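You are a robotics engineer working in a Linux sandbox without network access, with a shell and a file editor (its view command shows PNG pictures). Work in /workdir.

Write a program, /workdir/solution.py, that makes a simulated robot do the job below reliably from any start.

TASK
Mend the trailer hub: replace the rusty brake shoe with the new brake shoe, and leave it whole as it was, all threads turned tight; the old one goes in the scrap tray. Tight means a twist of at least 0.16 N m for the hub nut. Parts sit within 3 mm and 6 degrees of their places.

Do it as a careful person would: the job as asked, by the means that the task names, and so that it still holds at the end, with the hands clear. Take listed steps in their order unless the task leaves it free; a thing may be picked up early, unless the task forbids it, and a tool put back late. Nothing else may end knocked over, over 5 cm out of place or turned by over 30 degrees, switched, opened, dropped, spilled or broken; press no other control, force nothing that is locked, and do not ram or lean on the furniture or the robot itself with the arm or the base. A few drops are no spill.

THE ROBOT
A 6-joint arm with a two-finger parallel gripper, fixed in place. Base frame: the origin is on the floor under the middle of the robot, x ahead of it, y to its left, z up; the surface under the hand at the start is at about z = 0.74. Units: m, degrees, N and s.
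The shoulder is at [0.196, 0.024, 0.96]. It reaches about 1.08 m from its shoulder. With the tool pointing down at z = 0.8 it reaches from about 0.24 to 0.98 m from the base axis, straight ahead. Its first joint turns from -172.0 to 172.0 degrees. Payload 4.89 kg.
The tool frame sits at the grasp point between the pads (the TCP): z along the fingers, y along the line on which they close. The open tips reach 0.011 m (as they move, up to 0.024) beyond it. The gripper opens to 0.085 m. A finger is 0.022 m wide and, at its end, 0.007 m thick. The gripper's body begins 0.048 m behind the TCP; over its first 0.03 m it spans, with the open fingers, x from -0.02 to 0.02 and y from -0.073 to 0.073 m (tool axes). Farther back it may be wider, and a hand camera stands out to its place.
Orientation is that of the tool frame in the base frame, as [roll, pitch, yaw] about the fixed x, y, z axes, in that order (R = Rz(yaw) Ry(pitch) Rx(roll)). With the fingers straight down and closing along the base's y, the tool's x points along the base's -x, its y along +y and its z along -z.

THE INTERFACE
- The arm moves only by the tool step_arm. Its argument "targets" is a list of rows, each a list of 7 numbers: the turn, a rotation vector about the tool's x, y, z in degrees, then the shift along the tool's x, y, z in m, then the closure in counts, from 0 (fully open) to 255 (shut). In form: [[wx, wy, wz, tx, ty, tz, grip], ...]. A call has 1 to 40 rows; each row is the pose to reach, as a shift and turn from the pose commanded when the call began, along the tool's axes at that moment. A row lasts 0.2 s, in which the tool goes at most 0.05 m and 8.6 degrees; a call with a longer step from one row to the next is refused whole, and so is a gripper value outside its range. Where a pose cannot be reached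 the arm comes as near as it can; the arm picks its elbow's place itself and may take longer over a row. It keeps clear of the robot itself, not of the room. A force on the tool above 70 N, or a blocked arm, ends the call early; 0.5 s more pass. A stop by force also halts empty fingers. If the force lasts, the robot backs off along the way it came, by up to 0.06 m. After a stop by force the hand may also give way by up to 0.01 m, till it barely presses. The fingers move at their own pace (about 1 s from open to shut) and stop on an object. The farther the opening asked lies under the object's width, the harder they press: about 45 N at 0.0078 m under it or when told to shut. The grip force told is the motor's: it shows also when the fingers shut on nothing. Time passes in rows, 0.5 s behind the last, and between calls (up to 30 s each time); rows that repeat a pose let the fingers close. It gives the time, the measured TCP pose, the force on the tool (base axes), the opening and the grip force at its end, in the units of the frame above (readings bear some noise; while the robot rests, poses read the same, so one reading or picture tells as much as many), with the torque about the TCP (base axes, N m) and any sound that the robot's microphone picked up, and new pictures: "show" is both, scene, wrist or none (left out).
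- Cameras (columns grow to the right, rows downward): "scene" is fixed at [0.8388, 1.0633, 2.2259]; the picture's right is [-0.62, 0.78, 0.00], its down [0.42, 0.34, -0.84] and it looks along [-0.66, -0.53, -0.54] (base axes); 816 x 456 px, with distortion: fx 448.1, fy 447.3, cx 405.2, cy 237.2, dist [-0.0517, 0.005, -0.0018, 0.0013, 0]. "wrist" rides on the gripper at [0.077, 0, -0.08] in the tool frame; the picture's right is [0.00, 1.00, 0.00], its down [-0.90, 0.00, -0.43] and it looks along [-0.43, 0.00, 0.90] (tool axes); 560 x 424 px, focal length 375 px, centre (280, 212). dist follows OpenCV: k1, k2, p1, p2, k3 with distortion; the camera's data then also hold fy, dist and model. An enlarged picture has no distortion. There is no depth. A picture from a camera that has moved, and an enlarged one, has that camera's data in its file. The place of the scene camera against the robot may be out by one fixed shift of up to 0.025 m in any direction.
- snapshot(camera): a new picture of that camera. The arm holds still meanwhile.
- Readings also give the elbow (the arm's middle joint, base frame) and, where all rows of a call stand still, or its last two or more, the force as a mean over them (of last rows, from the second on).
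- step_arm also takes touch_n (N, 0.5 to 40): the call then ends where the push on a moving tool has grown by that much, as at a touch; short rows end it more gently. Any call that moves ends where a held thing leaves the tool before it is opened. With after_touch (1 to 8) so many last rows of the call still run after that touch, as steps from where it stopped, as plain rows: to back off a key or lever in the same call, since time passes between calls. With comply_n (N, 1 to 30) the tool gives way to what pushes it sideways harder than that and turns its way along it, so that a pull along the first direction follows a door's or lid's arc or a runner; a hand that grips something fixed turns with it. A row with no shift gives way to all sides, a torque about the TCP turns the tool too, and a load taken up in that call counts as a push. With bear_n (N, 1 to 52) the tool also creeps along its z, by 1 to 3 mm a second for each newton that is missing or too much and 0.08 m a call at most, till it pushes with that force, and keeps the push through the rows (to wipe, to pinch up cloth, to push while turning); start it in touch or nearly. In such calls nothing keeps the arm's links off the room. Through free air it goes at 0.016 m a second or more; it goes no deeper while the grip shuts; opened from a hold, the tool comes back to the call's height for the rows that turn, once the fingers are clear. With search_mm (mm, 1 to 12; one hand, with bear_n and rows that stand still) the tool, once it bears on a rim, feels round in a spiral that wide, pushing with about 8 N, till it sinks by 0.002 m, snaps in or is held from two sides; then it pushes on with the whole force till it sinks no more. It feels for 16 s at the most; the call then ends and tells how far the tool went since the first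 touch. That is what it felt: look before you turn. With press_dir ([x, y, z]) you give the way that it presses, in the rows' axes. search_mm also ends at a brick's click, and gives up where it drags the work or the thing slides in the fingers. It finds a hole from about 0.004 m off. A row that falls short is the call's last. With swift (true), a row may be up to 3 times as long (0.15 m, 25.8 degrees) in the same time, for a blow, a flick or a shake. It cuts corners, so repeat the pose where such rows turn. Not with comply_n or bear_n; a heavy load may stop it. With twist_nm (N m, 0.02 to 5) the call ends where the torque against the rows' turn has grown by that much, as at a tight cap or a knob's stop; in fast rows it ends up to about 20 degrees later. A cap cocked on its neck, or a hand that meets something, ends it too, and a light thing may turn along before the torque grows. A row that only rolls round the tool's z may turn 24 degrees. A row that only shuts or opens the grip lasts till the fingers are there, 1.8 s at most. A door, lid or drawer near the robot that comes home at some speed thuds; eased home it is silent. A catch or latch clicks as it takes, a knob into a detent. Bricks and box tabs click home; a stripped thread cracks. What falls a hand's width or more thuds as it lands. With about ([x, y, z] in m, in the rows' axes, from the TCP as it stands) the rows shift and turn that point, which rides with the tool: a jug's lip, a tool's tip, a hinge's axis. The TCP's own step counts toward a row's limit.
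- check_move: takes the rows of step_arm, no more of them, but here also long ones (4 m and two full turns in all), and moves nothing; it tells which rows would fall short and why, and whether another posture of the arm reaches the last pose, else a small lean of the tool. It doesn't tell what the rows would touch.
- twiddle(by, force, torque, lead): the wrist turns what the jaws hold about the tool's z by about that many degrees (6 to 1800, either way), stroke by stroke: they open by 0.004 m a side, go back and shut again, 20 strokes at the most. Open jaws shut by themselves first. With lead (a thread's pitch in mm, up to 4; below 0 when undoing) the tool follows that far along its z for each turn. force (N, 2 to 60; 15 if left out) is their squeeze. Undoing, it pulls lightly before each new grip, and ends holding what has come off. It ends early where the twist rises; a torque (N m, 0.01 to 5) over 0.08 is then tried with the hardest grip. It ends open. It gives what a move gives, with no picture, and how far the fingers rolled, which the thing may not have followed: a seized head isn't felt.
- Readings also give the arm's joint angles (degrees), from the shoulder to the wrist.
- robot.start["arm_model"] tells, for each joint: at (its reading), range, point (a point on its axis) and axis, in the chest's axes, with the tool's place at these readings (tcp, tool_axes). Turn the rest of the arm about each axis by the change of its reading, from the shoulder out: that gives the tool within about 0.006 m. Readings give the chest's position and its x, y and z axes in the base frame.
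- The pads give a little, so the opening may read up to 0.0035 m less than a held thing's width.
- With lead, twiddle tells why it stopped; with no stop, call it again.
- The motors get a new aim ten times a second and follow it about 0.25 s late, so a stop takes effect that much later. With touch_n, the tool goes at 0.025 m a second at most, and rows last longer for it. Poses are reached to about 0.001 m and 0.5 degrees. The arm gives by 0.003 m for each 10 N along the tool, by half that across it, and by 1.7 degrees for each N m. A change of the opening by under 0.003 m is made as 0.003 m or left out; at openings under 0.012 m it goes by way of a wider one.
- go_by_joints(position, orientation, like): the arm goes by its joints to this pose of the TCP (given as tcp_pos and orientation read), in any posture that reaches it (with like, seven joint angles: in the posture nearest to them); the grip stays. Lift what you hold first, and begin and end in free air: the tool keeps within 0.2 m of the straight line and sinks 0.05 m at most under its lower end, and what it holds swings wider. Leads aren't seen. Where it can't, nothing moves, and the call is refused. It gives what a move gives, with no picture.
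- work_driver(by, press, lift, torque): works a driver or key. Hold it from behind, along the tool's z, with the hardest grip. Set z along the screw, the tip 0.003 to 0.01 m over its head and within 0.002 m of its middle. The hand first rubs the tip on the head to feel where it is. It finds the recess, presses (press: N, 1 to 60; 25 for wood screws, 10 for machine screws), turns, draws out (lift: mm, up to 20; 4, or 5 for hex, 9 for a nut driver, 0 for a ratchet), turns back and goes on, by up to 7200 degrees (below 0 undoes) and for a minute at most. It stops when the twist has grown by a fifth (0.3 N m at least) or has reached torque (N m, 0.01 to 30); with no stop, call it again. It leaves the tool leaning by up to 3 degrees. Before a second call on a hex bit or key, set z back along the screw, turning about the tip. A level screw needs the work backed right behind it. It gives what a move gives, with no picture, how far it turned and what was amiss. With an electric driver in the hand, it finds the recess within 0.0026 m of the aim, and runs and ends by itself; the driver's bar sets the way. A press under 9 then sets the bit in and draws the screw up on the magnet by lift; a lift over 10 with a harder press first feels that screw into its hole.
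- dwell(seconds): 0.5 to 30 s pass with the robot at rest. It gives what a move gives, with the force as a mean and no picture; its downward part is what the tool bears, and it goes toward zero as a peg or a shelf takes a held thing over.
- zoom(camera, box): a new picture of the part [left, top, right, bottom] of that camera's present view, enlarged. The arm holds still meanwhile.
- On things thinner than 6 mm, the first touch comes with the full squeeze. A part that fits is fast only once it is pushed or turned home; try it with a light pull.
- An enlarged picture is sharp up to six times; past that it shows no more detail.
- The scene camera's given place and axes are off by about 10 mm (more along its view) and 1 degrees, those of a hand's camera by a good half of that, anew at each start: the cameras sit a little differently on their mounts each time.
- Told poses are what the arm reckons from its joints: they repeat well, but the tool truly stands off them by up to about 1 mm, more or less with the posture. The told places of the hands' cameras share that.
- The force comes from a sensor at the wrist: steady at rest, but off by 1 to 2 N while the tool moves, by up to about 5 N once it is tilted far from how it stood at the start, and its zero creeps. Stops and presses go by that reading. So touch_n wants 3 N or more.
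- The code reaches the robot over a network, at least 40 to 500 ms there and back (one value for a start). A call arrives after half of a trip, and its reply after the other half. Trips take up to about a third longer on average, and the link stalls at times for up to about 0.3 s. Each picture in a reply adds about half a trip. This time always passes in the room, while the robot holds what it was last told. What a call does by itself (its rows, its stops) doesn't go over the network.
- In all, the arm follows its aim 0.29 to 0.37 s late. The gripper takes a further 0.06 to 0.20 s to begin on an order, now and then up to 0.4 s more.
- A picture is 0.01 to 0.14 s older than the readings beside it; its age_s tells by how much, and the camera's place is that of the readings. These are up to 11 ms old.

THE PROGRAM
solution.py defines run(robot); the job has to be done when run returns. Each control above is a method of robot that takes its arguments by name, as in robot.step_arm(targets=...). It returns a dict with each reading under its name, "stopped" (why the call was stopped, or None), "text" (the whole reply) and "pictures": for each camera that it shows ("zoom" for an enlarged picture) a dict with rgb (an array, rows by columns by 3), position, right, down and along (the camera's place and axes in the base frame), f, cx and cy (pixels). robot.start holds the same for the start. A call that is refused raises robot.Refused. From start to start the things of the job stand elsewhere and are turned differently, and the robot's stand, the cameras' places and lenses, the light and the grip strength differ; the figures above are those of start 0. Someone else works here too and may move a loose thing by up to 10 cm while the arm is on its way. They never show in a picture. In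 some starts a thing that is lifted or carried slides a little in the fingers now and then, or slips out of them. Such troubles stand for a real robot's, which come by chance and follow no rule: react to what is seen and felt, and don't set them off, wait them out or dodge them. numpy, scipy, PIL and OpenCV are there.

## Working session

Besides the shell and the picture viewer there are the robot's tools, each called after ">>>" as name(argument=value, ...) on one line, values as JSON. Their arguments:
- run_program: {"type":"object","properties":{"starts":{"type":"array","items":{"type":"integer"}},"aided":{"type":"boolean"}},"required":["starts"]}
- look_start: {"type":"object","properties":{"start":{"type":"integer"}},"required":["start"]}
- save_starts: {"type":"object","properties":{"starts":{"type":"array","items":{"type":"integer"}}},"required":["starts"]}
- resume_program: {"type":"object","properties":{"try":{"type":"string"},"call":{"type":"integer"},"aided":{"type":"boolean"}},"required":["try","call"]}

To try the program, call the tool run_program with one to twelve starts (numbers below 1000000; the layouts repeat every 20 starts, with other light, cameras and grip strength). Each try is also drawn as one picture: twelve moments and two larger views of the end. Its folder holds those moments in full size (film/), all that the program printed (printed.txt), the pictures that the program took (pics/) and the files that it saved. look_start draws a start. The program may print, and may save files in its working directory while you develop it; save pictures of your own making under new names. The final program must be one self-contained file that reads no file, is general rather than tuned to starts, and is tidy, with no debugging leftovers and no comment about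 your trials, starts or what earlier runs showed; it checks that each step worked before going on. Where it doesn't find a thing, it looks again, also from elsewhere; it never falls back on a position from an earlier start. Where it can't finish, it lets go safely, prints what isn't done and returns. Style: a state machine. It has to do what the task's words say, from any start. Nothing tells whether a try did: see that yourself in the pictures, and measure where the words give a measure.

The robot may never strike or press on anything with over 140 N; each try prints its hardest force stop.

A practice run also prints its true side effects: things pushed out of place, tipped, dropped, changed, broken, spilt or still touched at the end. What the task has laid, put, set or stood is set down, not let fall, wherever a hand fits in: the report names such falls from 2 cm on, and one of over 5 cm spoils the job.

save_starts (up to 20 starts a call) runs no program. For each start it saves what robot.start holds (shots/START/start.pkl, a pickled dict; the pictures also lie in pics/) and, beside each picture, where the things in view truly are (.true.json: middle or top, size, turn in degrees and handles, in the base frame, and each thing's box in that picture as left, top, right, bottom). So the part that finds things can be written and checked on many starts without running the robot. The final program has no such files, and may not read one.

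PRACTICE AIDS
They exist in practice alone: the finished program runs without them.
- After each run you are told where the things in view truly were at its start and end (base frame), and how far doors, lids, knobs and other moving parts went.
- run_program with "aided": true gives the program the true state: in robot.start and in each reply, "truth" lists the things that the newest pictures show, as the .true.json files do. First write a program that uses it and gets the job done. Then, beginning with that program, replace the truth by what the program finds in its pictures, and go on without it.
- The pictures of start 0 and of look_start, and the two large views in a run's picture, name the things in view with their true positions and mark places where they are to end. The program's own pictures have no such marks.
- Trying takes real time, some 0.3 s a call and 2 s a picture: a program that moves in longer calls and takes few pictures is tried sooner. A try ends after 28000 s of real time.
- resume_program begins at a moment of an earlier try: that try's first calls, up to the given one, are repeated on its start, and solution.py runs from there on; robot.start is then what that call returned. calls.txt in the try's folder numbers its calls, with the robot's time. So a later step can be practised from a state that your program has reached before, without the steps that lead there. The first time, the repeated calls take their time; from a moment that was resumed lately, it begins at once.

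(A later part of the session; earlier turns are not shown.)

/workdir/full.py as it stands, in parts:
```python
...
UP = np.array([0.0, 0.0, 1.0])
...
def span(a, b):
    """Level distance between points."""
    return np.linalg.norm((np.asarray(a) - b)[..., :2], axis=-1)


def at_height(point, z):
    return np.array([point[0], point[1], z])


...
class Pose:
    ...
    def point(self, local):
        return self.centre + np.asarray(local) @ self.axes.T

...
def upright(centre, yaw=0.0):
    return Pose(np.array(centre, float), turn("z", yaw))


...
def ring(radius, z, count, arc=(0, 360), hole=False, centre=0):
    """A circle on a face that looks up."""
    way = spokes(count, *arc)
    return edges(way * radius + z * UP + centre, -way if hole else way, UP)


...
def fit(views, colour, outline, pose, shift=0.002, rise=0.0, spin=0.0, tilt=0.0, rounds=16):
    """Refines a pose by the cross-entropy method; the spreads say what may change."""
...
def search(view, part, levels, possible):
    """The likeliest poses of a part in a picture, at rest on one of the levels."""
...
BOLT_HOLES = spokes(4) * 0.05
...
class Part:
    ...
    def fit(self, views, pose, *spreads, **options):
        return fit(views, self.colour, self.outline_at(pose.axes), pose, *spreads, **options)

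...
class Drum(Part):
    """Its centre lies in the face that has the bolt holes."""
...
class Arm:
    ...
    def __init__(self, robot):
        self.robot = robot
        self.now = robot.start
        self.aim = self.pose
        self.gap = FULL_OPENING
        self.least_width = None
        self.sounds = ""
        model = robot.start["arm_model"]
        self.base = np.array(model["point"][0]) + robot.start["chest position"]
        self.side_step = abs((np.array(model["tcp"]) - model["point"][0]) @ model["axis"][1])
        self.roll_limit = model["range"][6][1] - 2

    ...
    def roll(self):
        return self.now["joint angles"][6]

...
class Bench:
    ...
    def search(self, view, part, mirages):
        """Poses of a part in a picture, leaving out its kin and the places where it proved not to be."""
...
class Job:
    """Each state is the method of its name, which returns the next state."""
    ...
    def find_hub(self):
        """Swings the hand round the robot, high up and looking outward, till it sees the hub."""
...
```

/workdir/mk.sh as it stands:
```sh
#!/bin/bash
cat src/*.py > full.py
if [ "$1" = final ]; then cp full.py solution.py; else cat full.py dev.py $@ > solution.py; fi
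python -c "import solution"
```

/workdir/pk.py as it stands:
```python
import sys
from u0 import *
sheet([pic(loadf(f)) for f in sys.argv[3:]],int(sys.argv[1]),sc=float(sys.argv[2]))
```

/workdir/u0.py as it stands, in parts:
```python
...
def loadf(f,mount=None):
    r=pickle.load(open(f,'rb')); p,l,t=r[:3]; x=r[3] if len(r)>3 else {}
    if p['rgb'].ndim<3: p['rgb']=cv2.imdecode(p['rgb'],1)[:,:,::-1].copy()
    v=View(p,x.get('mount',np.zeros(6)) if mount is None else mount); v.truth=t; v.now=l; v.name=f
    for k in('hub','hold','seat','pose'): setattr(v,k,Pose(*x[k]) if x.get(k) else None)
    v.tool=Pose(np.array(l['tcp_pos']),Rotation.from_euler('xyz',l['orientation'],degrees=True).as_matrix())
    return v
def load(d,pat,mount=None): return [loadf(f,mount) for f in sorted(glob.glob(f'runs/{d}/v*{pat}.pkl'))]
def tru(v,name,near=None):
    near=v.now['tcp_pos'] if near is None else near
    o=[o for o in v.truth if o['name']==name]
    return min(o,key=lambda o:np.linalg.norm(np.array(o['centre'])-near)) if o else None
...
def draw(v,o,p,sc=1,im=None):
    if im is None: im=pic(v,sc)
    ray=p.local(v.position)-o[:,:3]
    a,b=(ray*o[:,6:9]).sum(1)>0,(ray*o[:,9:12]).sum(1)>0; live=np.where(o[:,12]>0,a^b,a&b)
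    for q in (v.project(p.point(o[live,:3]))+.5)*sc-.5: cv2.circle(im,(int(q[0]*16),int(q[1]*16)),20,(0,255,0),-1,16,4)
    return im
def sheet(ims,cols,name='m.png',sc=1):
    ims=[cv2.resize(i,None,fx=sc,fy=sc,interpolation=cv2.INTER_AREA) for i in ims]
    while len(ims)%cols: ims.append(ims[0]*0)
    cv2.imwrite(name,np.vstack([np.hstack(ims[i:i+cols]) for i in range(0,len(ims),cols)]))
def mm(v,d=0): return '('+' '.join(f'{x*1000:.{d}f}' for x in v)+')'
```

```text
  PRESS fast True
  LOCATE v70 0.77/0.29d0.4t0 seated err(0 0 1) true tilt 0
#24 fit the thrust washer t=702 call=400
  LOCATE v71 1.00/0.69d0.1t0 (33 142 3) tilt 0 err(-0 -0 1) true tilt 0
  APPROACH v72 1.00/0.56d0.6t2 1.00/0.55d0.3t0 1.00/0.68d0.3t0 1.00/0.51d0.2t0 1.00/0.60d0.2t0 (33 142 3) tilt 0 err(-0 0 1) true tilt 0
  GRIP w=0.0381 yaw 90 cost 0.0 fits True
      in (0.0 -0.0 -0.0) [1.3 0.3 0.9]
  INSERT v74 0.77/0.26d0.1t0 (0 0 181)
  LOCATE v75 0.71/0.31d0.5t0 seated err(-1 0 1) true tilt 0
#25 fit the hub nut t=737 call=422
  LOCATE v76 1.00/0.94d0.4t0 (-33 142 8) tilt 0 err(1 0 1) true tilt 0
  APPROACH v77 1.00/0.89d0.3t2 1.00/0.88d0.2t0 1.00/0.94d0.2t0 1.00/0.89d0.1t0 1.00/0.92d0.0t0 (-33 142 8) tilt 0 err(0 0 1) true tilt 0
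  GRIP w=0.0301 yaw 90 cost 0.0 fits True
      in (-0.0 0.2 6.4) [ 0.7 -0.4  1.6]
  INSERT v79 0.98/0.67d0.3t0 (0 0 156)
      [441] twiddle []  F [0.3, 0.3, -1.1] w 0.0453 at (-0 0 153)
      [442] twiddle [] the twist at the wrist rose to the torque asked for F [0.0, 0.4, -0.5] w 0.0456 at (0 0 151)
  TIGHTEN fast True
  LOCATE v80 0.98/0.62d0.5t0 seated err(0 0 1) true tilt 0
#26 fit the dust cap t=888 call=446
  LOCATE v81 0.98/0.65d0.2t0 (-245 116 23) tilt 0 err(-0 0 0) true tilt 0
  APPROACH v82 0.99/0.62d0.3t0 0.99/0.62d0.2t0 0.98/0.65d0.2t0 1.00/0.61d0.1t0 1.00/0.64d0.1t0 (-245 116 23) tilt 0 err(-0 0 0) true tilt 0
  GRIP w=0.0496 yaw 90 cost 0.0 fits True
      in (-0.1 -0.3 5.3) [-0.1 -0.8 -0.5]
      in (0.1 -0.0 5.1) [-1.4 -2.2  3.4]
      in (-0.4 -0.6 1.4) [ 0.1 -0.1  1.7]
  INSERT v84 0.79/0.33d0.8t0 (-0 0 188)
      [472] step_arm ['heard: snap']  F [-4.4, 4.2, 31.6] w 0.0183 at (0 -0 171)
      [473] step_arm [] stopped in row 5: the held thing left the tool; the commanded pose is  F [0.6, -0.4, -0.6] w 0.0201 at (0 1 190)
  PRESS fast True
  LOCATE v85 0.91/0.54d0.9t0 seated err(0 0 0) true tilt 0
#27 fit the dust cap t=941 call=477
The hub has its new shoe and is whole again; the rusty shoe is in the scrap tray.
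END t 943.8 calls 478

start 136: the program ran to its end; ended at 595 s after 312 calls; force stops 0; side effects: worn shoe was dropped, not set down; picture: runs/035_start136/film.png
truly, at the start (base frame, m): brake shoe middle [0.618, 0.339, 0.761], turned -82.0 degrees; brake drum middle [0.62, 0.17, 0.815], turned -90.0 degrees; dust cap middle [0.62, 0.17, 0.87], turned -90.0 degrees; shoe scrap top [0.545, 0.505, 0.749], turned -90.0 degrees; scrap tray middle [0.545, 0.505, 0.76], turned -90.0 degrees
truly, at the end (base frame, m): brake shoe middle [0.62, 0.218, 0.791], turned 90.0 degrees; steady spring middle [0.62, 0.23, 0.799], turned -90.0 degrees; return spring middle [0.543, 0.247, 0.758], turned -135.0 degrees; brake shoe middle [0.618, 0.339, 0.761], turned -82.0 degrees; return spring middle [0.543, 0.094, 0.758], turned -45.0 degrees; large bearing middle [0.62, 0.17, 0.79], turned -90.0 degrees; spacer tube middle [0.62, 0.17, 0.823], turned -94.0 degrees; brake drum middle [0.664, -0.09, 0.783], turned -90.0 degrees; small bearing middle [0.482, 0.011, 0.752], turned -90.0 degrees; thrust washer middle [0.479, 0.204, 0.748], turned -90.0 degrees; steady cap middle [0.62, 0.23, 0.812], turned -90.0 degrees; hub nut middle [0.478, 0.138, 0.753], turned 30.0 degrees; dust cap middle [0.505, -0.075, 0.769], turned -90.0 degrees; rusty brake shoe middle [0.567, 0.132, 0.807], turned -5.0 degrees; shoe scrap top [0.545, 0.505, 0.749], turned -90.0 degrees; scrap tray middle [0.545, 0.505, 0.76], turned -90.0 degrees
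1 take off the return spring t=313 call=183
  LOCATE v28 0.94/0.40d1.3t0 seated err(-1 0 -0) true tilt 0
  GRIP w=0.046 yaw 90 cost 0.0 fits True
  SET_DOWN v29 (77 77 78)
  LOCATE v29 0.88/0.42d0.3t0 (77 77 2) tilt 0 err(-0 0 -0) true tilt 0
#12 take off the return spring t=338 call=198
  LOCATE v30 0.94/0.38d1.3t0 seated err(0 -0 -0) true tilt 0
  GRIP w=0.046 yaw 90 cost 0.0 fits True
  SET_DOWN v31 (-77 77 77)
  LOCATE v31 0.89/0.45d1.2t0 (-76 76 2) tilt 0 err(0 0 -0) true tilt 0
#13 find the scrap tray t=365 call=213
  LOCATE v32 0.75/0.35d0.3t1 (335 74 15) tilt 1 err(1 0 -0) true tilt 0
#14 scrap the rusty brake shoe t=370 call=216
  LOCATE v33 1.00/0.41d0.5t0 seated err(-0 -0 1) true tilt 0
  GRIP w=0.0067 yaw 70 cost 0.0 fits False
      [226] step_arm [] stopped in row 8: the held thing left the tool; the commanded pose is  F [0.3, -1.0, -0.2] w 0.0 at (11 43 210)
  SET_DOWN v34 (11 43 210)
scrap the rusty brake shoe: it has left the fingers
  RECOVER v34 (11 43 250)
  LOCATE v34 0.00/0.00d0.8t0 S[0.38/0.11 0.23/0.10] 0.00/0.01d2.5t0 S[0.36/0.11 0.41/0.10] 0.00/0.01d3.7t0 S[0.42/0.13 0.36/0.11] 0.00/0.00d4.4t0 S[0.45/0.20 0.48/0.18] 0.00/0.01d1.9t0 S[0.34/0.10 0.38/0.09] 0.00/0.00d4.5t0 S[0.44/0.19 0.41/0.17] 0.03/0.01d8.0t0 S[0.52/0.16 0.41/0.13] 0.00/0.00d4.7t0 S[0.38/0.12 0.42/0.11] 0.05/0.02d17.0t0 S[0.36/0.17 0.56/0.16] 0.00/0.00d2.7t0 S[0.00/0.03 0.00/0.02] 0.00/0.00d2.2t0 S[0.00/0.04 0.00/0.02] 0.00/0.00d2.5t0 S[0.42/0.15 0.38/0.14] 0.00/-0.00d1.8t0 S[0.38/0.13 0.27/0.09] 0.00/0.00d5.1t0 S[0.19/0.05 0.09/0.04] 0.00/0.00d4.3t0 S[0.39/0.11 0.34/0.09] 0.00/0.01d1.1t0 S[0.38/0.11 0.34/0.10] 0.02/0.01d7.2t0 S[0.41/0.13 0.42/0.11] 0.00/0.00d2.6t0 S[0.59/0.21 0.48/0.18] 0.00/0.01d8.1t0 S[0.36/0.10 0.36/0.10] 0.00/0.00d0.9t0 S[0.55/0.21 0.53/0.20] 0.05/0.02d3.7t0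 S[0.50/0.15 0.39/0.13] 0.00/0.00d1.8t0 S[0.36/0.12 0.41/0.11] 0.02/0.01d2.8t0 S[0.42/0.18 0.53/0.16] 0.00/0.00d7.1t0 S[0.02/0.03 0.00/0.02] 0.00/0.00d2.2t0 S[0.00/0.03 0.00/0.03] 0.00/0.00d2.5t0 S[0.42/0.15 0.34/0.14] 0.00/0.00d7.0t0 S[0.39/0.13 0.28/0.09] 0.00/0.00d11.1t0 S[0.17/0.05 0.12/0.04] (21 18 17) tilt 0 no truth
Giving up: the rusty brake shoe is nowhere to be seen. Not done: scrap the rusty brake shoe; fit the new brake shoe; fit the return spring; fit the return spring; fit the steady spring; fit the steady cap; fit the return spring; fit the return spring; fit the brake drum; fit the small bearing; fit the thrust washer; fit the hub nut; fit the dust cap
END t 595.1 calls 312
```

```bash
cd /workdir; head -5 runs/035_start100/calls.txt | cut -c1-600; python pk.py 4 .85 runs/035_start136/v03[4-9]* runs/035_start136/v04[0-1]* runs/035_start102/v06[0-3]*
```

```text
1 1.0 s step_arm
2 2.6 s step_arm
3 3.8 s step_arm
4 5.4 s step_arm
5 6.4 s step_arm
```

View /workdir/m.png

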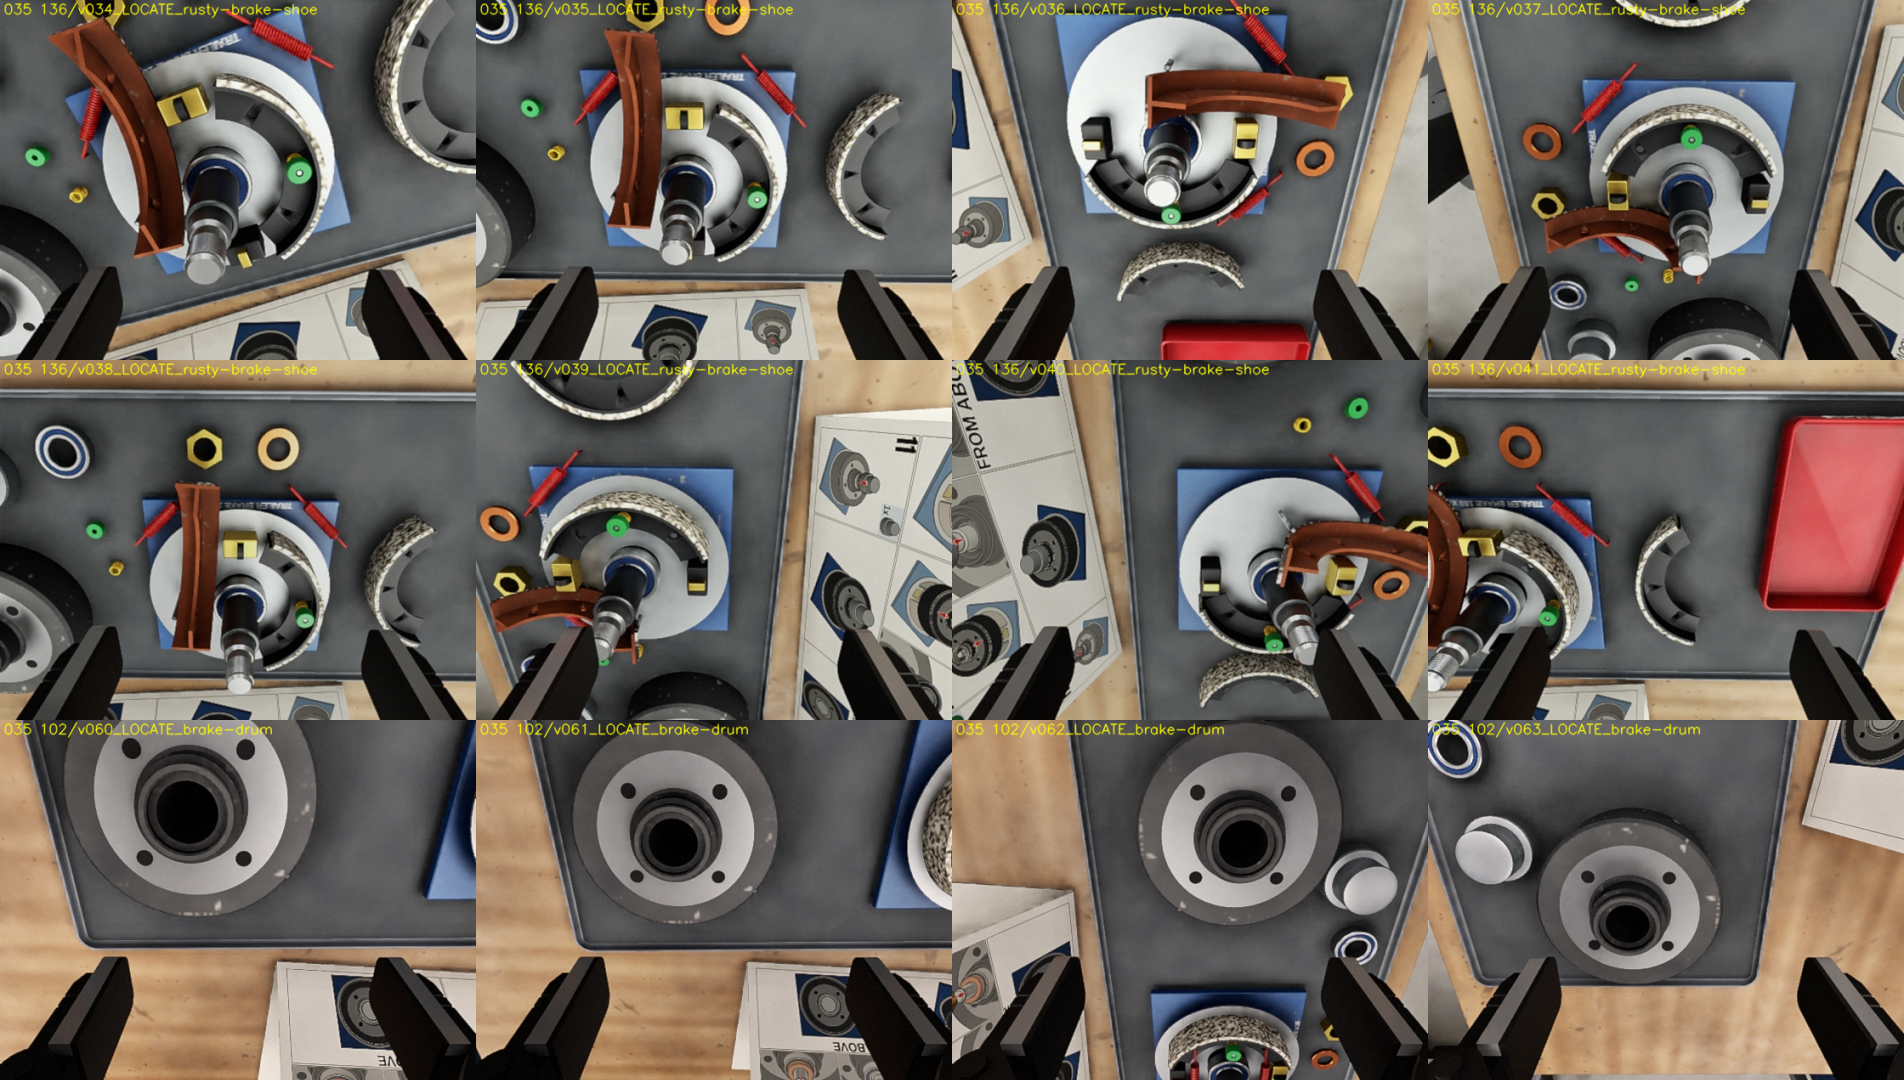

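```bash
cd /workdir; for d in runs/035*; do echo "== $d $(grep -m1 ' CAL n' $d/printed.txt | cut -c1-110)"; grep -E "^(fit|take|scrap|measure|find)|unreach" $d/printed.txt | cut -c1-110 | sort | uniq -c | sort -rn | head -4; grep -E "LOCATE.*S\[" $d/printed.txt | grep -v "LOCATE v[0-9] \|LOCATE v1[0-1] " | cut -c1-130; grep -m1 -A3 "take off the steady cap" $d/printed.txt | grep -o "pop.*" | grep -o "at (.*"; done; echo; grep -l "left the tool" runs/0[0-3]*/printed.txt | head -40 | while read f; do echo $f $(grep -c "left the tool" $f); done | tr '\n' ';'
```

```text
== runs/035_start100 
     15 measure the hub: the arm was stopped: out of reach
== runs/035_start102 
  LOCATE v60 0.14/0.04d0.1t0 S[0.25/0.14 0.23/0.11] 0.16/0.05d3.8t0 S[0.26/0.15 0.31/0.12] 0.15/0.05d5.0t0 S[0.54/0.23 0.53/0.22] 
at (-57 0 99)
== runs/035_start103 
      1 scrap the rusty brake shoe: it has left the fingers
  LOCATE v32 1.00/0.43d4.4t0 0.48/0.16d9.2t0 S[1.00/0.46 0.89/0.39] 0.00/0.00d1.1t1 0.75/0.42d0.8t1 (-60 1 50) tilt 2 no truth
  LOCATE v36 0.84/0.31d5.2t0 S[1.00/0.50 1.00/0.49] 0.92/0.45d1.3t1 (317 81 20) tilt 4 err(-2 -0 1) true tilt 0
at (-57 -1 99)
== runs/035_start105 
at (-57 0 99)
== runs/035_start107 
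at (-57 0 99)
== runs/035_start108 
      1 fit the hub nut: it has slid in the fingers
      1       unreachable (336 70 166) would fall short: row 8, 9, 10, 11 (row 8: joint 3 at its end (1 is at the shou
      1       unreachable (330 110 230) would fall short: row 11, 12, 13, 14, 15 (row 11: joint 3 at its end (1 is at 
      1       unreachable (322 76 146) would fall short: row 2, 3, 4, 5 (row 2: joint 3 at its end (1 is at the should
at (-57 -0 100)
== runs/035_start111 
      3       unreachable (-260 120 47) would fall short: row 8, 9 (row 8: the arm would meet the robot's body; short 
      3       unreachable (-245 115 47) would fall short: row 8 (row 8: the arm would meet the robot's body; short by 
      3       unreachable (-240 120 47) would fall short: row 8 (row 8: the arm would meet the robot's body; short by 
      2       unreachable (-260 120 47) would fall short: row 9, 10 (row 9: the arm would meet the robot's body; short
at (-57 -0 99)
== runs/035_start113 
      1 fit the thrust washer: it has left the fingers
  LOCATE v73 0.14/0.08d10.0t0 S[1.00/0.69 0.21/0.07] (33 143 6) tilt 1 err(-1 1 4) true tilt 0
at (-57 1 99)
== runs/035_start114 
      1 fit the steady spring: the fingers met something on their way
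      1 fit the steady spring: the fingers have not closed on it
      1 fit the steady spring: it is not where it seemed to be
  LOCATE v51 0.00/0.00d19.9t0 S[1.00/0.49 1.00/0.43] (-158 -73 22) tilt 8 err(-7 3 17) true tilt 0
  LOCATE v54 0.27/0.10d3.2t8 S[1.00/0.43 0.63/0.15] (-148 -80 -7) tilt 88 err(5 4 -12) true tilt 0
  LOCATE v60 0.47/0.16d1.1t90 S[1.00/0.54 0.63/0.21] (-134 20 30) tilt 7 err(-5 5 24) true tilt 0
at (-58 0 99)
== runs/035_start115 
     15 measure the hub: too few bolt holes are in sight
      7       unreachable (-13 -46 241) would fall short: row 10, 11, 12, 13, 14, 15 (row 10: joint 3 at its end (1 is
      7       unreachable (-13 -45 241) would fall short: row 10, 11, 12, 13, 14, 15 (row 10: joint 3 at its end (1 is
      1       unreachable (-15 -45 241) would fall short: row 10, 11, 12, 13, 14, 15 (row 10: joint 3 at its end (1 is
== runs/035_start118 
at (-57 -0 100)
== runs/035_start136 
      1 scrap the rusty brake shoe: it has left the fingers
  LOCATE v34 0.00/0.00d0.8t0 S[0.38/0.11 0.23/0.10] 0.00/0.01d2.5t0 S[0.36/0.11 0.41/0.10] 0.00/0.01d3.7t0 S[0.42/0.13 0.36/0.11] 
at (-56 -1 100)

runs/015_start0/printed.txt 2;runs/023_start0/printed.txt 1;runs/024_start0/printed.txt 1;runs/027_start0/printed.txt 1;runs/032_start116/printed.txt 1;runs/035_start103/printed.txt 2;runs/035_start111/printed.txt 2;runs/035_start113/printed.txt 1;runs/035_start114/printed.txt 1;runs/035_start118/printed.txt 2;runs/035_start136/printed.txt 1;
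```

```bash
cd /workdir; cat > w7.py <<'E'
from u0 import *
d=Drum(); ims=[]
V=load('035_start115','CALIBRATE_')[:6]
c=np.array(tru(V[0],'brake drum')['centre'])+.012*UP
f=search(V[0],d,[.745+.032],lambda p,l:span(p,c)<.06)[0]; face=upright(at_height(f.centre,.8275),f.yaw); print(mm(face.centre-c))
for v in V[1:]:
    seen=d.fit([v],face,.005,.006,1,rounds=24)
    holes=[fit([v],'light',ring(.0056,0,24,hole=True),upright(seen.point(h)),.0005) for h in BOLT_HOLES]
    print(mm(seen.centre-face.centre),round(seen.match,2),[round(h.match,2) for h in holes]); ims.append(draw(v,d.outline,seen))
sheet(ims,5,sc=.65)
s=pickle.load(open('shots/100/start.pkl','rb')); print(s['joint angles'],s['tcp_pos'],s['arm_model'],s['chest position'])
E
python w7.py
```

```text
(4 -11 1)
(-4 2 1) 0.84 [np.float64(1.0), np.float64(1.0), np.float64(0.5), np.float64(0.58)]
(-12 -1 -6) 0.24 [np.float64(0.29), np.float64(0.25), np.float64(0.25), np.float64(0.67)]
(-7 1 -3) 0.24 [np.float64(0.25), np.float64(0.25), np.float64(0.25), np.float64(0.42)]
(-2 -4 -1) 0.34 [np.float64(0.71), np.float64(0.0), np.float64(0.25), np.float64(0.25)]
(1 -4 -8) 0.21 [np.float64(0.62), np.float64(0.0), np.float64(0.25), np.float64(0.21)]
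[-118.2, 44.2, 0.0, 35.0, 79.2, 90.0, -118.2] [-0.1911, -0.752, 1.0964] {'at': [-118.19, 44.21, 0.0, 34.95, 79.18, 90.0, -118.17], 'range': [[-170.0, 170.0], [-95.0, 112.0], [0.0, 0.0], [2.0, 164.0], [-66.0, 273.0], [-170.0, 170.0], [-175.0, 175.0]], 'point': [[0.06, 0.0, 0.0], [0.1816, -0.0652, 0.0], [0.1816, -0.0652, 0.0], [-0.0738, -0.2645, 0.3046], [-0.2557, -0.6039, 0.3783], [-0.1437, -0.6638, 0.3783], [-0.191, -0.752, 0.2784]], 'axis': [[0.0, 0.0, 1.0], [0.8814, -0.4723, 0.0], [0.0, 0.0, 0.0], [0.8814, -0.4723, 0.0], [-0.8814, 0.4723, 0.0], [0.4723, 0.8814, -0.0002], [-0.0001, -0.0002, -1.0]], 'slides': [False, False, False, False, False, False, False], 'tcp': [-0.191, -0.752, 0.1363], 'tool_axes': [[-1.0, 0.0003, 0.0001], [0.0003, 1.0, -0.0002], [-0.0001, -0.0002, -1.0]]} [0.0, -0.0001, 0.96]
```

View /workdir/m.png

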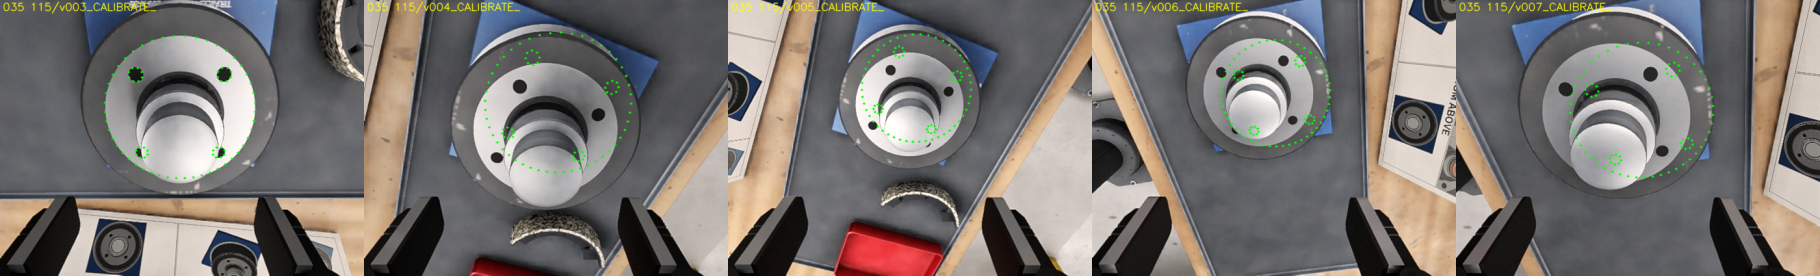

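```bash
cd /workdir; sed -n '/fit the steady spring t/,/fit the steady cap t/p' runs/035_start114/printed.txt | cut -c1-170; sed -n '/scrap the rusty brake shoe t/,/fit the return spring t/p' runs/035_start103/printed.txt | cut -c1-170 | head -40; python pk.py 4 .85 runs/035_start114/v05[1-9]* runs/035_start114/v06[0-2]*
cat > x1.py <<'E'
def run(robot):
    J=Job(robot); a=J.arm
    try: J.find_hub()
    except Trouble as e: print(e, a.now['text'][:900])
E
./mk.sh x1.py
```

```text
#18 fit the steady spring t=433 call=288
  LOCATE v48 1.00/0.49d0.2t0 (-132 15 6) tilt 0 err(0 -0 1) true tilt 0
  APPROACH v49 1.00/0.48d0.4t5 1.00/0.47d0.0t0 1.00/0.49d0.3t0 1.00/0.52d0.2t0 1.00/0.51d0.3t0 (-132 15 6) tilt 0 err(0 -0 1) true tilt 0
  GRIP w=0.0086 yaw 180 cost 0.0 fits True
fit the steady spring: the fingers have not closed on it
  RECOVER v51 (-129 15 67)
  LOCATE v51 0.00/0.00d19.9t0 S[1.00/0.49 1.00/0.43] (-158 -73 22) tilt 8 err(-7 3 17) true tilt 0
  APPROACH v52 0.49/0.18d2.1t4 0.26/0.07d1.4t0 1.00/0.47d0.0t4 0.30/0.09d0.2t4 0.20/0.06d0.9t4 (-158 -73 6) tilt 8 err(-7 3 1) true tilt 0
fit the steady spring: it is not where it seemed to be
  RECOVER v54 (-155 -73 128)
  LOCATE v54 0.27/0.10d3.2t8 S[1.00/0.43 0.63/0.15] (-148 -80 -7) tilt 88 err(5 4 -12) true tilt 0
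  APPROACH v55 0.48/0.17d0.9t87 0.78/0.28d5.5t90 0.93/0.35d0.9t90 0.77/0.22d0.8t90 1.00/0.41d0.2t90 (-154 -80 6) tilt 90 err(1 0 1) true tilt 0
  GRIP w=0.0261 yaw 67 cost 0.0 fits False
fit the steady spring: the fingers met something on their way
  RECOVER v57 (-155 -80 87)
  LOCATE v57 1.00/0.41d0.3t90 (-154 -80 6) tilt 90 err(1 -0 1) true tilt 0
  APPROACH v58 0.85/0.35d2.2t100 0.87/0.32d0.8t90 0.90/0.39d0.3t90 0.77/0.26d0.2t90 0.93/0.40d0.2t90 (-154 -80 6) tilt 90 err(1 -0 1) true tilt 0
  GRIP w=0.0129 yaw -132 cost 2.0 fits False
  SET_DOWN v60 (-133 28 71)
  LOCATE v60 0.47/0.16d1.1t90 S[1.00/0.54 0.63/0.21] (-134 20 30) tilt 7 err(-5 5 24) true tilt 0
  APPROACH v61 1.00/0.46d22.6t5 1.00/0.47d0.6t0 1.00/0.50d0.4t0 1.00/0.47d0.4t0 1.00/0.51d0.1t0 (-134 12 6) tilt 0 err(0 -0 1) true tilt 0
  GRIP w=0.0133 yaw 105 cost 0.0 fits True
      in (0.5 -0.3 -0.4) [-0.6 -0.7 -0.3]
  INSERT v63 1.00/0.37d0.2t0 (-57 0 115)
  LOCATE v64 0.90/0.42d1.2t0 seated err(-1 0 1) true tilt 0
#19 fit the steady cap t=536 call=365
#14 scrap the rusty brake shoe t=331 call=207
  LOCATE v31 1.00/0.46d0.6t0 seated err(-1 -1 0) true tilt 0
  GRIP w=0.0068 yaw 70 cost 0.0 fits False
      [215] step_arm [] stopped in row 4: the held thing left the tool; the commanded pose is  F [0.4, 0.0, -0.2] w 0.0 at (-69 25 115)
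scrap the rusty brake shoe: it has left the fingers
  RECOVER v32 (-69 25 155)
  LOCATE v32 1.00/0.43d4.4t0 0.48/0.16d9.2t0 S[1.00/0.46 0.89/0.39] 0.00/0.00d1.1t1 0.75/0.42d0.8t1 (-60 1 50) tilt 2 no truth
  APPROACH v34 0.92/0.41d2.2t2 0.91/0.38d0.5t0 1.00/0.43d0.1t0 0.75/0.33d0.3t0 1.00/0.42d0.0t0 (-60 1 46) tilt 0 err(-1 -1 0) true tilt 0
  GRIP w=0.0072 yaw 65 cost 2.0 fits False
  SET_DOWN v36 (304 99 90)
  LOCATE v36 0.84/0.31d5.2t0 S[1.00/0.50 1.00/0.49] 0.92/0.45d1.3t1 (317 81 20) tilt 4 err(-2 -0 1) true tilt 0
#15 fit the new brake shoe t=387 call=240
  LOCATE v37 0.99/0.60d0.6t2 (160 93 23) tilt 2 err(-3 1 7) true tilt 0
  APPROACH v38 0.97/0.58d5.7t2 0.98/0.60d0.7t0 0.98/0.62d0.1t0 0.98/0.63d0.0t0 0.98/0.61d0.1t0 (159 91 16) tilt 0 err(-3 -1 0) true tilt 0
  GRIP w=0.0068 yaw 109 cost 0.0 fits True
      in (0.3 -0.1 2.1) [-0.6 -1.6 -0.7]
  INSERT v40 1.00/0.56d0.7t0 1.00/0.74d3.1t2 (-69 -24 116)
  LOCATE v41 0.85/0.50d1.1t0 seated err(-3 1 0) true tilt 0
#16 fit the return spring t=420 call=262
```

View /workdir/m.png

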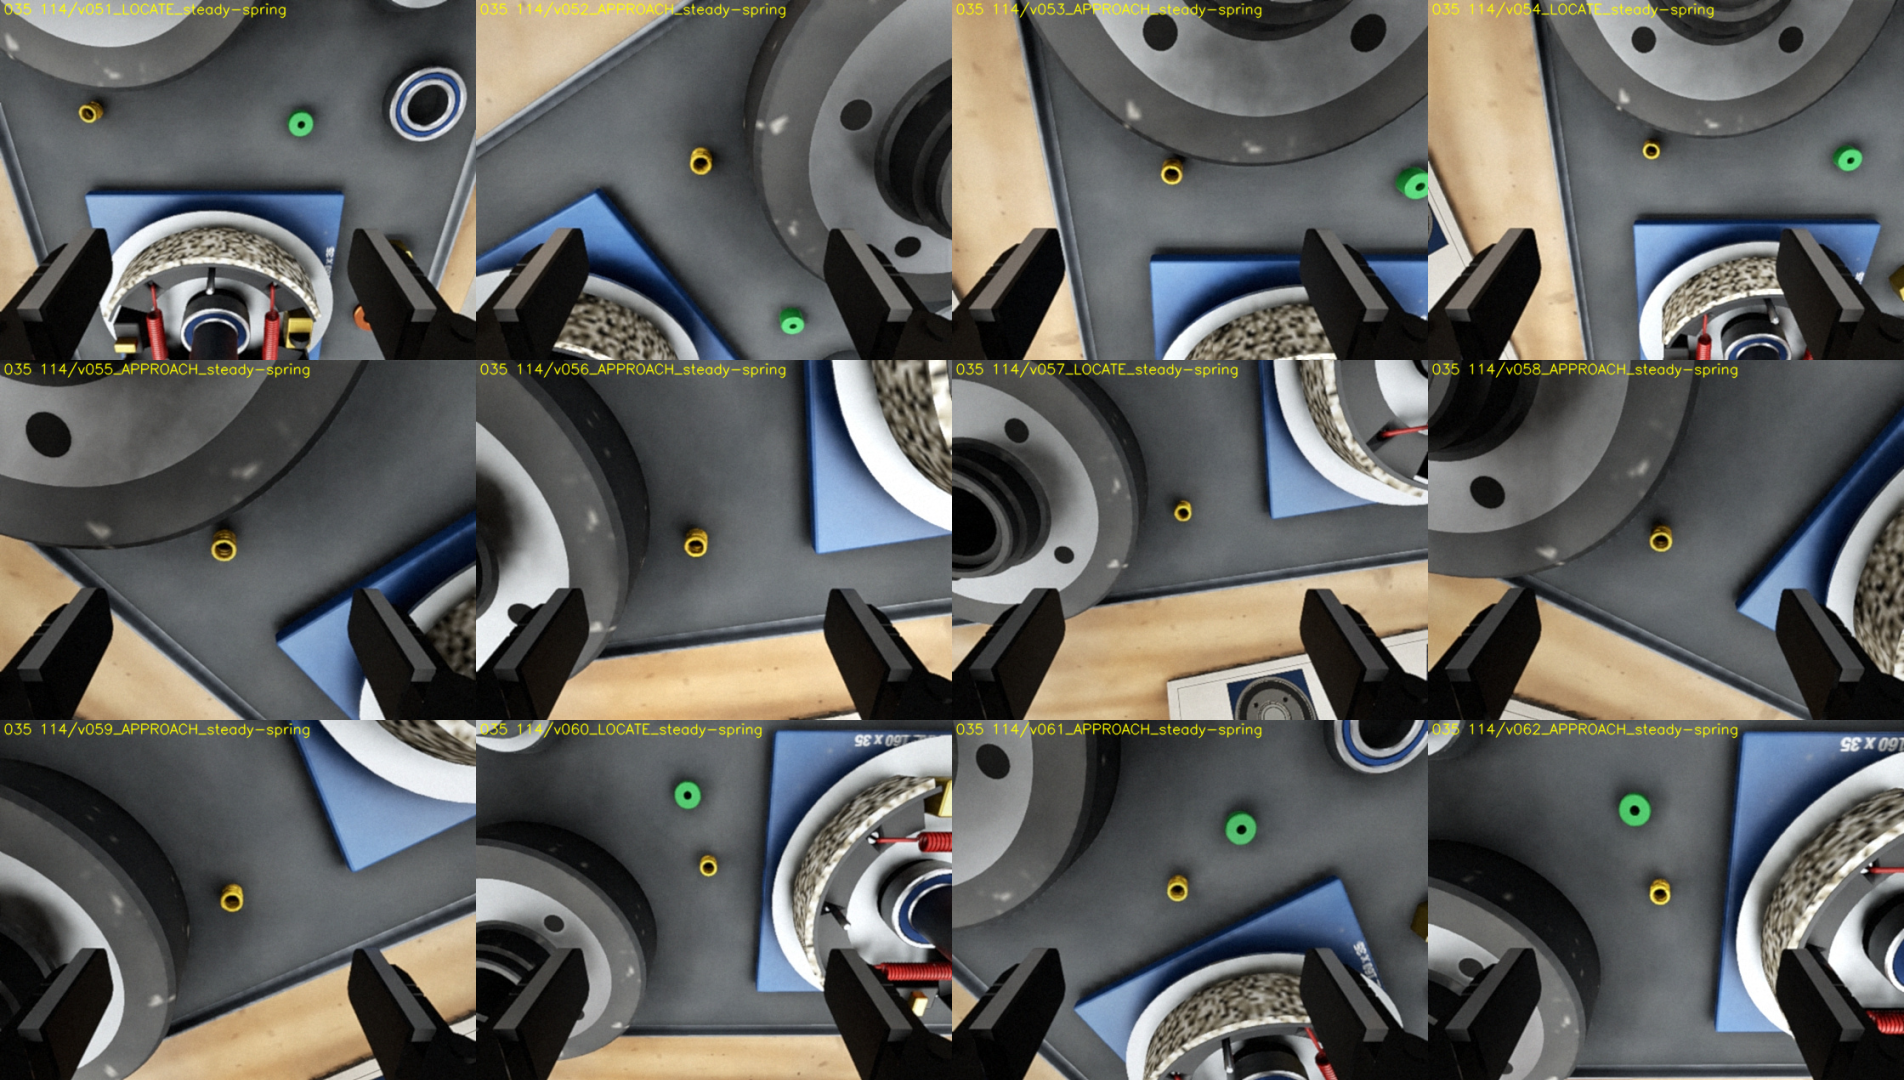

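>>> run_program(starts=[100], aided=true)

```text
start 100: the program ran to its end; ended at 1 s after 1 calls; force stops 0; side effects: none; picture: runs/036_start100/film.png
truly, at the start (base frame, m): brake shoe middle [0.447, -0.616, 0.761], turned 171.0 degrees; brake drum middle [0.27, -0.67, 0.815], turned 180.0 degrees; dust cap middle [0.27, -0.67, 0.87], turned 180.0 degrees; shoe scrap top [0.605, -0.595, 0.749], turned 180.0 degrees
truly, at the end (base frame, m): brake shoe middle [0.447, -0.616, 0.761], turned 171.0 degrees; brake drum middle [0.27, -0.67, 0.815], turned 180.0 degrees; dust cap middle [0.27, -0.67, 0.87], turned 180.0 degrees; shoe scrap top [0.605, -0.595, 0.749], turned 180.0 degrees
the arm was stopped: out of reach t: 1.0
tcp_pos: [-0.1895, -0.7484, 1.0973]
orientation: [180.0, 0.0, 178.5]
force: [-0.5, 0.8, 0.1]
wrist_torque: [-0.09, -0.11, -0.02]
grip_width: 0.0851
gripper_force: 0.0
joint angles: [-118.2, 43.4, 0.0, 36.3, 79.7, 90.0, -116.7]
elbow: [-0.072, -0.2602, 1.2689]
out of reach, approached as far as the arm can: row 1 (row 1: the arm would meet the robot's body; short by 0.016 m and 6.0 degrees)
joints allow a turn about the tool's z of: [290.0, -50.0]
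chest position: [0.0, -0.0001, 0.96]
chest axes: [[1.0, 0.0, 0.0], [0.0, 1.0, 0.0], [0.0, 0.0, 1.0]]
```

```bash
cd /workdir; python - <<'E'
from u0 import *
v=loadf(glob.glob('runs/035_start136/v035*')[0])
for o in v.truth: 
    if 'shoe' in o['name'] and 'centre' in o: print(o)
E
for r in 015 023 024 027; do grep -h -B2 "left the tool" runs/${r}_start0/printed.txt | cut -c1-170; done; ls runs | cut -c1-3 | uniq -c | tr -s ' \n' ' '; python pk.py 4 .85 runs/035_start103/v0{10,11,13,17,27,29,37,38}*
```

```text
{'name': 'brake shoe', 'centre': [0.62, 0.218, 0.791], 'size': [0.061, 0.148, 0.033], 'yaw': 90.0, 'tilt': 0, 'foot_top_z': [0.775, 0.808]}
{'name': 'brake shoe', 'centre': [0.618, 0.339, 0.761], 'size': [0.061, 0.148, 0.033], 'yaw': -82.0, 'tilt': 0, 'foot_top_z': [0.745, 0.778]}
{'name': 'rusty brake shoe', 'centre': [0.567, 0.132, 0.807], 'size': [0.061, 0.148, 0.033], 'yaw': -5.0, 'tilt': 90, 'foot_top_z': [0.762, 0.851]}
   T {'name': 'return spring', 'centre': [0.27, -0.711, 0.794], 'size': [0.089, 0.011, 0.021], 'yaw': -180.0, 'tilt': 0, 'foot_top_z': [0.783, 0.804]}
grip | t: 345.1 ; tcp_pos: [0.2347, -0.6299, 0.8193] ; orientation: [-179.8, 0.1, -179.9] ; force: [0.6, -0.3, 1.5] ; mean force: [0.38, -0.22, 0.68] ; wrist_torque: [0.0
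STOP | t: 346.1 ; tcp_pos: [0.2348, -0.63, 0.82] ; orientation: [-179.9, 0.2, -179.9] ; force: [0.3, -0.7, -0.8] ; mean force: [0.43, -0.38, -0.69] ; wrist_torque: [0.08,
pull | t: 346.1 ; tcp_pos: [0.2348, -0.63, 0.82] ; orientation: [-179.9, 0.2, -179.9] ; force: [0.3, -0.7, -0.8] ; mean force: [0.43, -0.38, -0.69] ; wrist_torque: [0.08,
press [0.2708, -0.6705, 0.8864] F [-1.2, 12.2, 48.2] w 0.0267 |  []
pressed small bearing [0.27, -0.671, 0.855] 179.0 0 [0.848, 0.863]
STOP [0.2704, -0.6697, 0.9191] F [0.6, 0.6, -0.6] w 0.0281 | stopped in row 2: the held thing left the tool; the commande []
released thrust washer [0.27, -0.67, 0.866] -179.0 0 [0.863, 0.869]
grip [0.1999, -0.5269, 0.7719] F [-0.1, -0.1, -0.6] w 0.03 |  []
STOP [0.1999, -0.5268, 0.9298] F [0.0, 0.1, -0.6] w 0.0 | stopped in row 4: the held thing left the tool; the commande []
press [0.2696, -0.6704, 0.9166] F [-0.4, 6.7, 48.2] w 0.0181 |  []
press [0.2696, -0.6704, 0.9165] F [-0.5, 8.4, 53.9] w 0.0181 |  []
STOP [0.2702, -0.67, 0.9497] F [0.6, 0.7, -0.4] w 0.02 | stopped in row 2: the held thing left the tool; the commande []
 1 002 1 003 1 004 1 005 1 006 1 007 1 008 1 009 1 010 1 011 1 012 1 013 1 014 1 015 1 016 1 017 1 018 1 019 1 020 1 021 1 022 1 023 1 024 1 025 1 026 1 027 1 028 2 029 1 030 1 031 6 032 12 035 1 036 
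```

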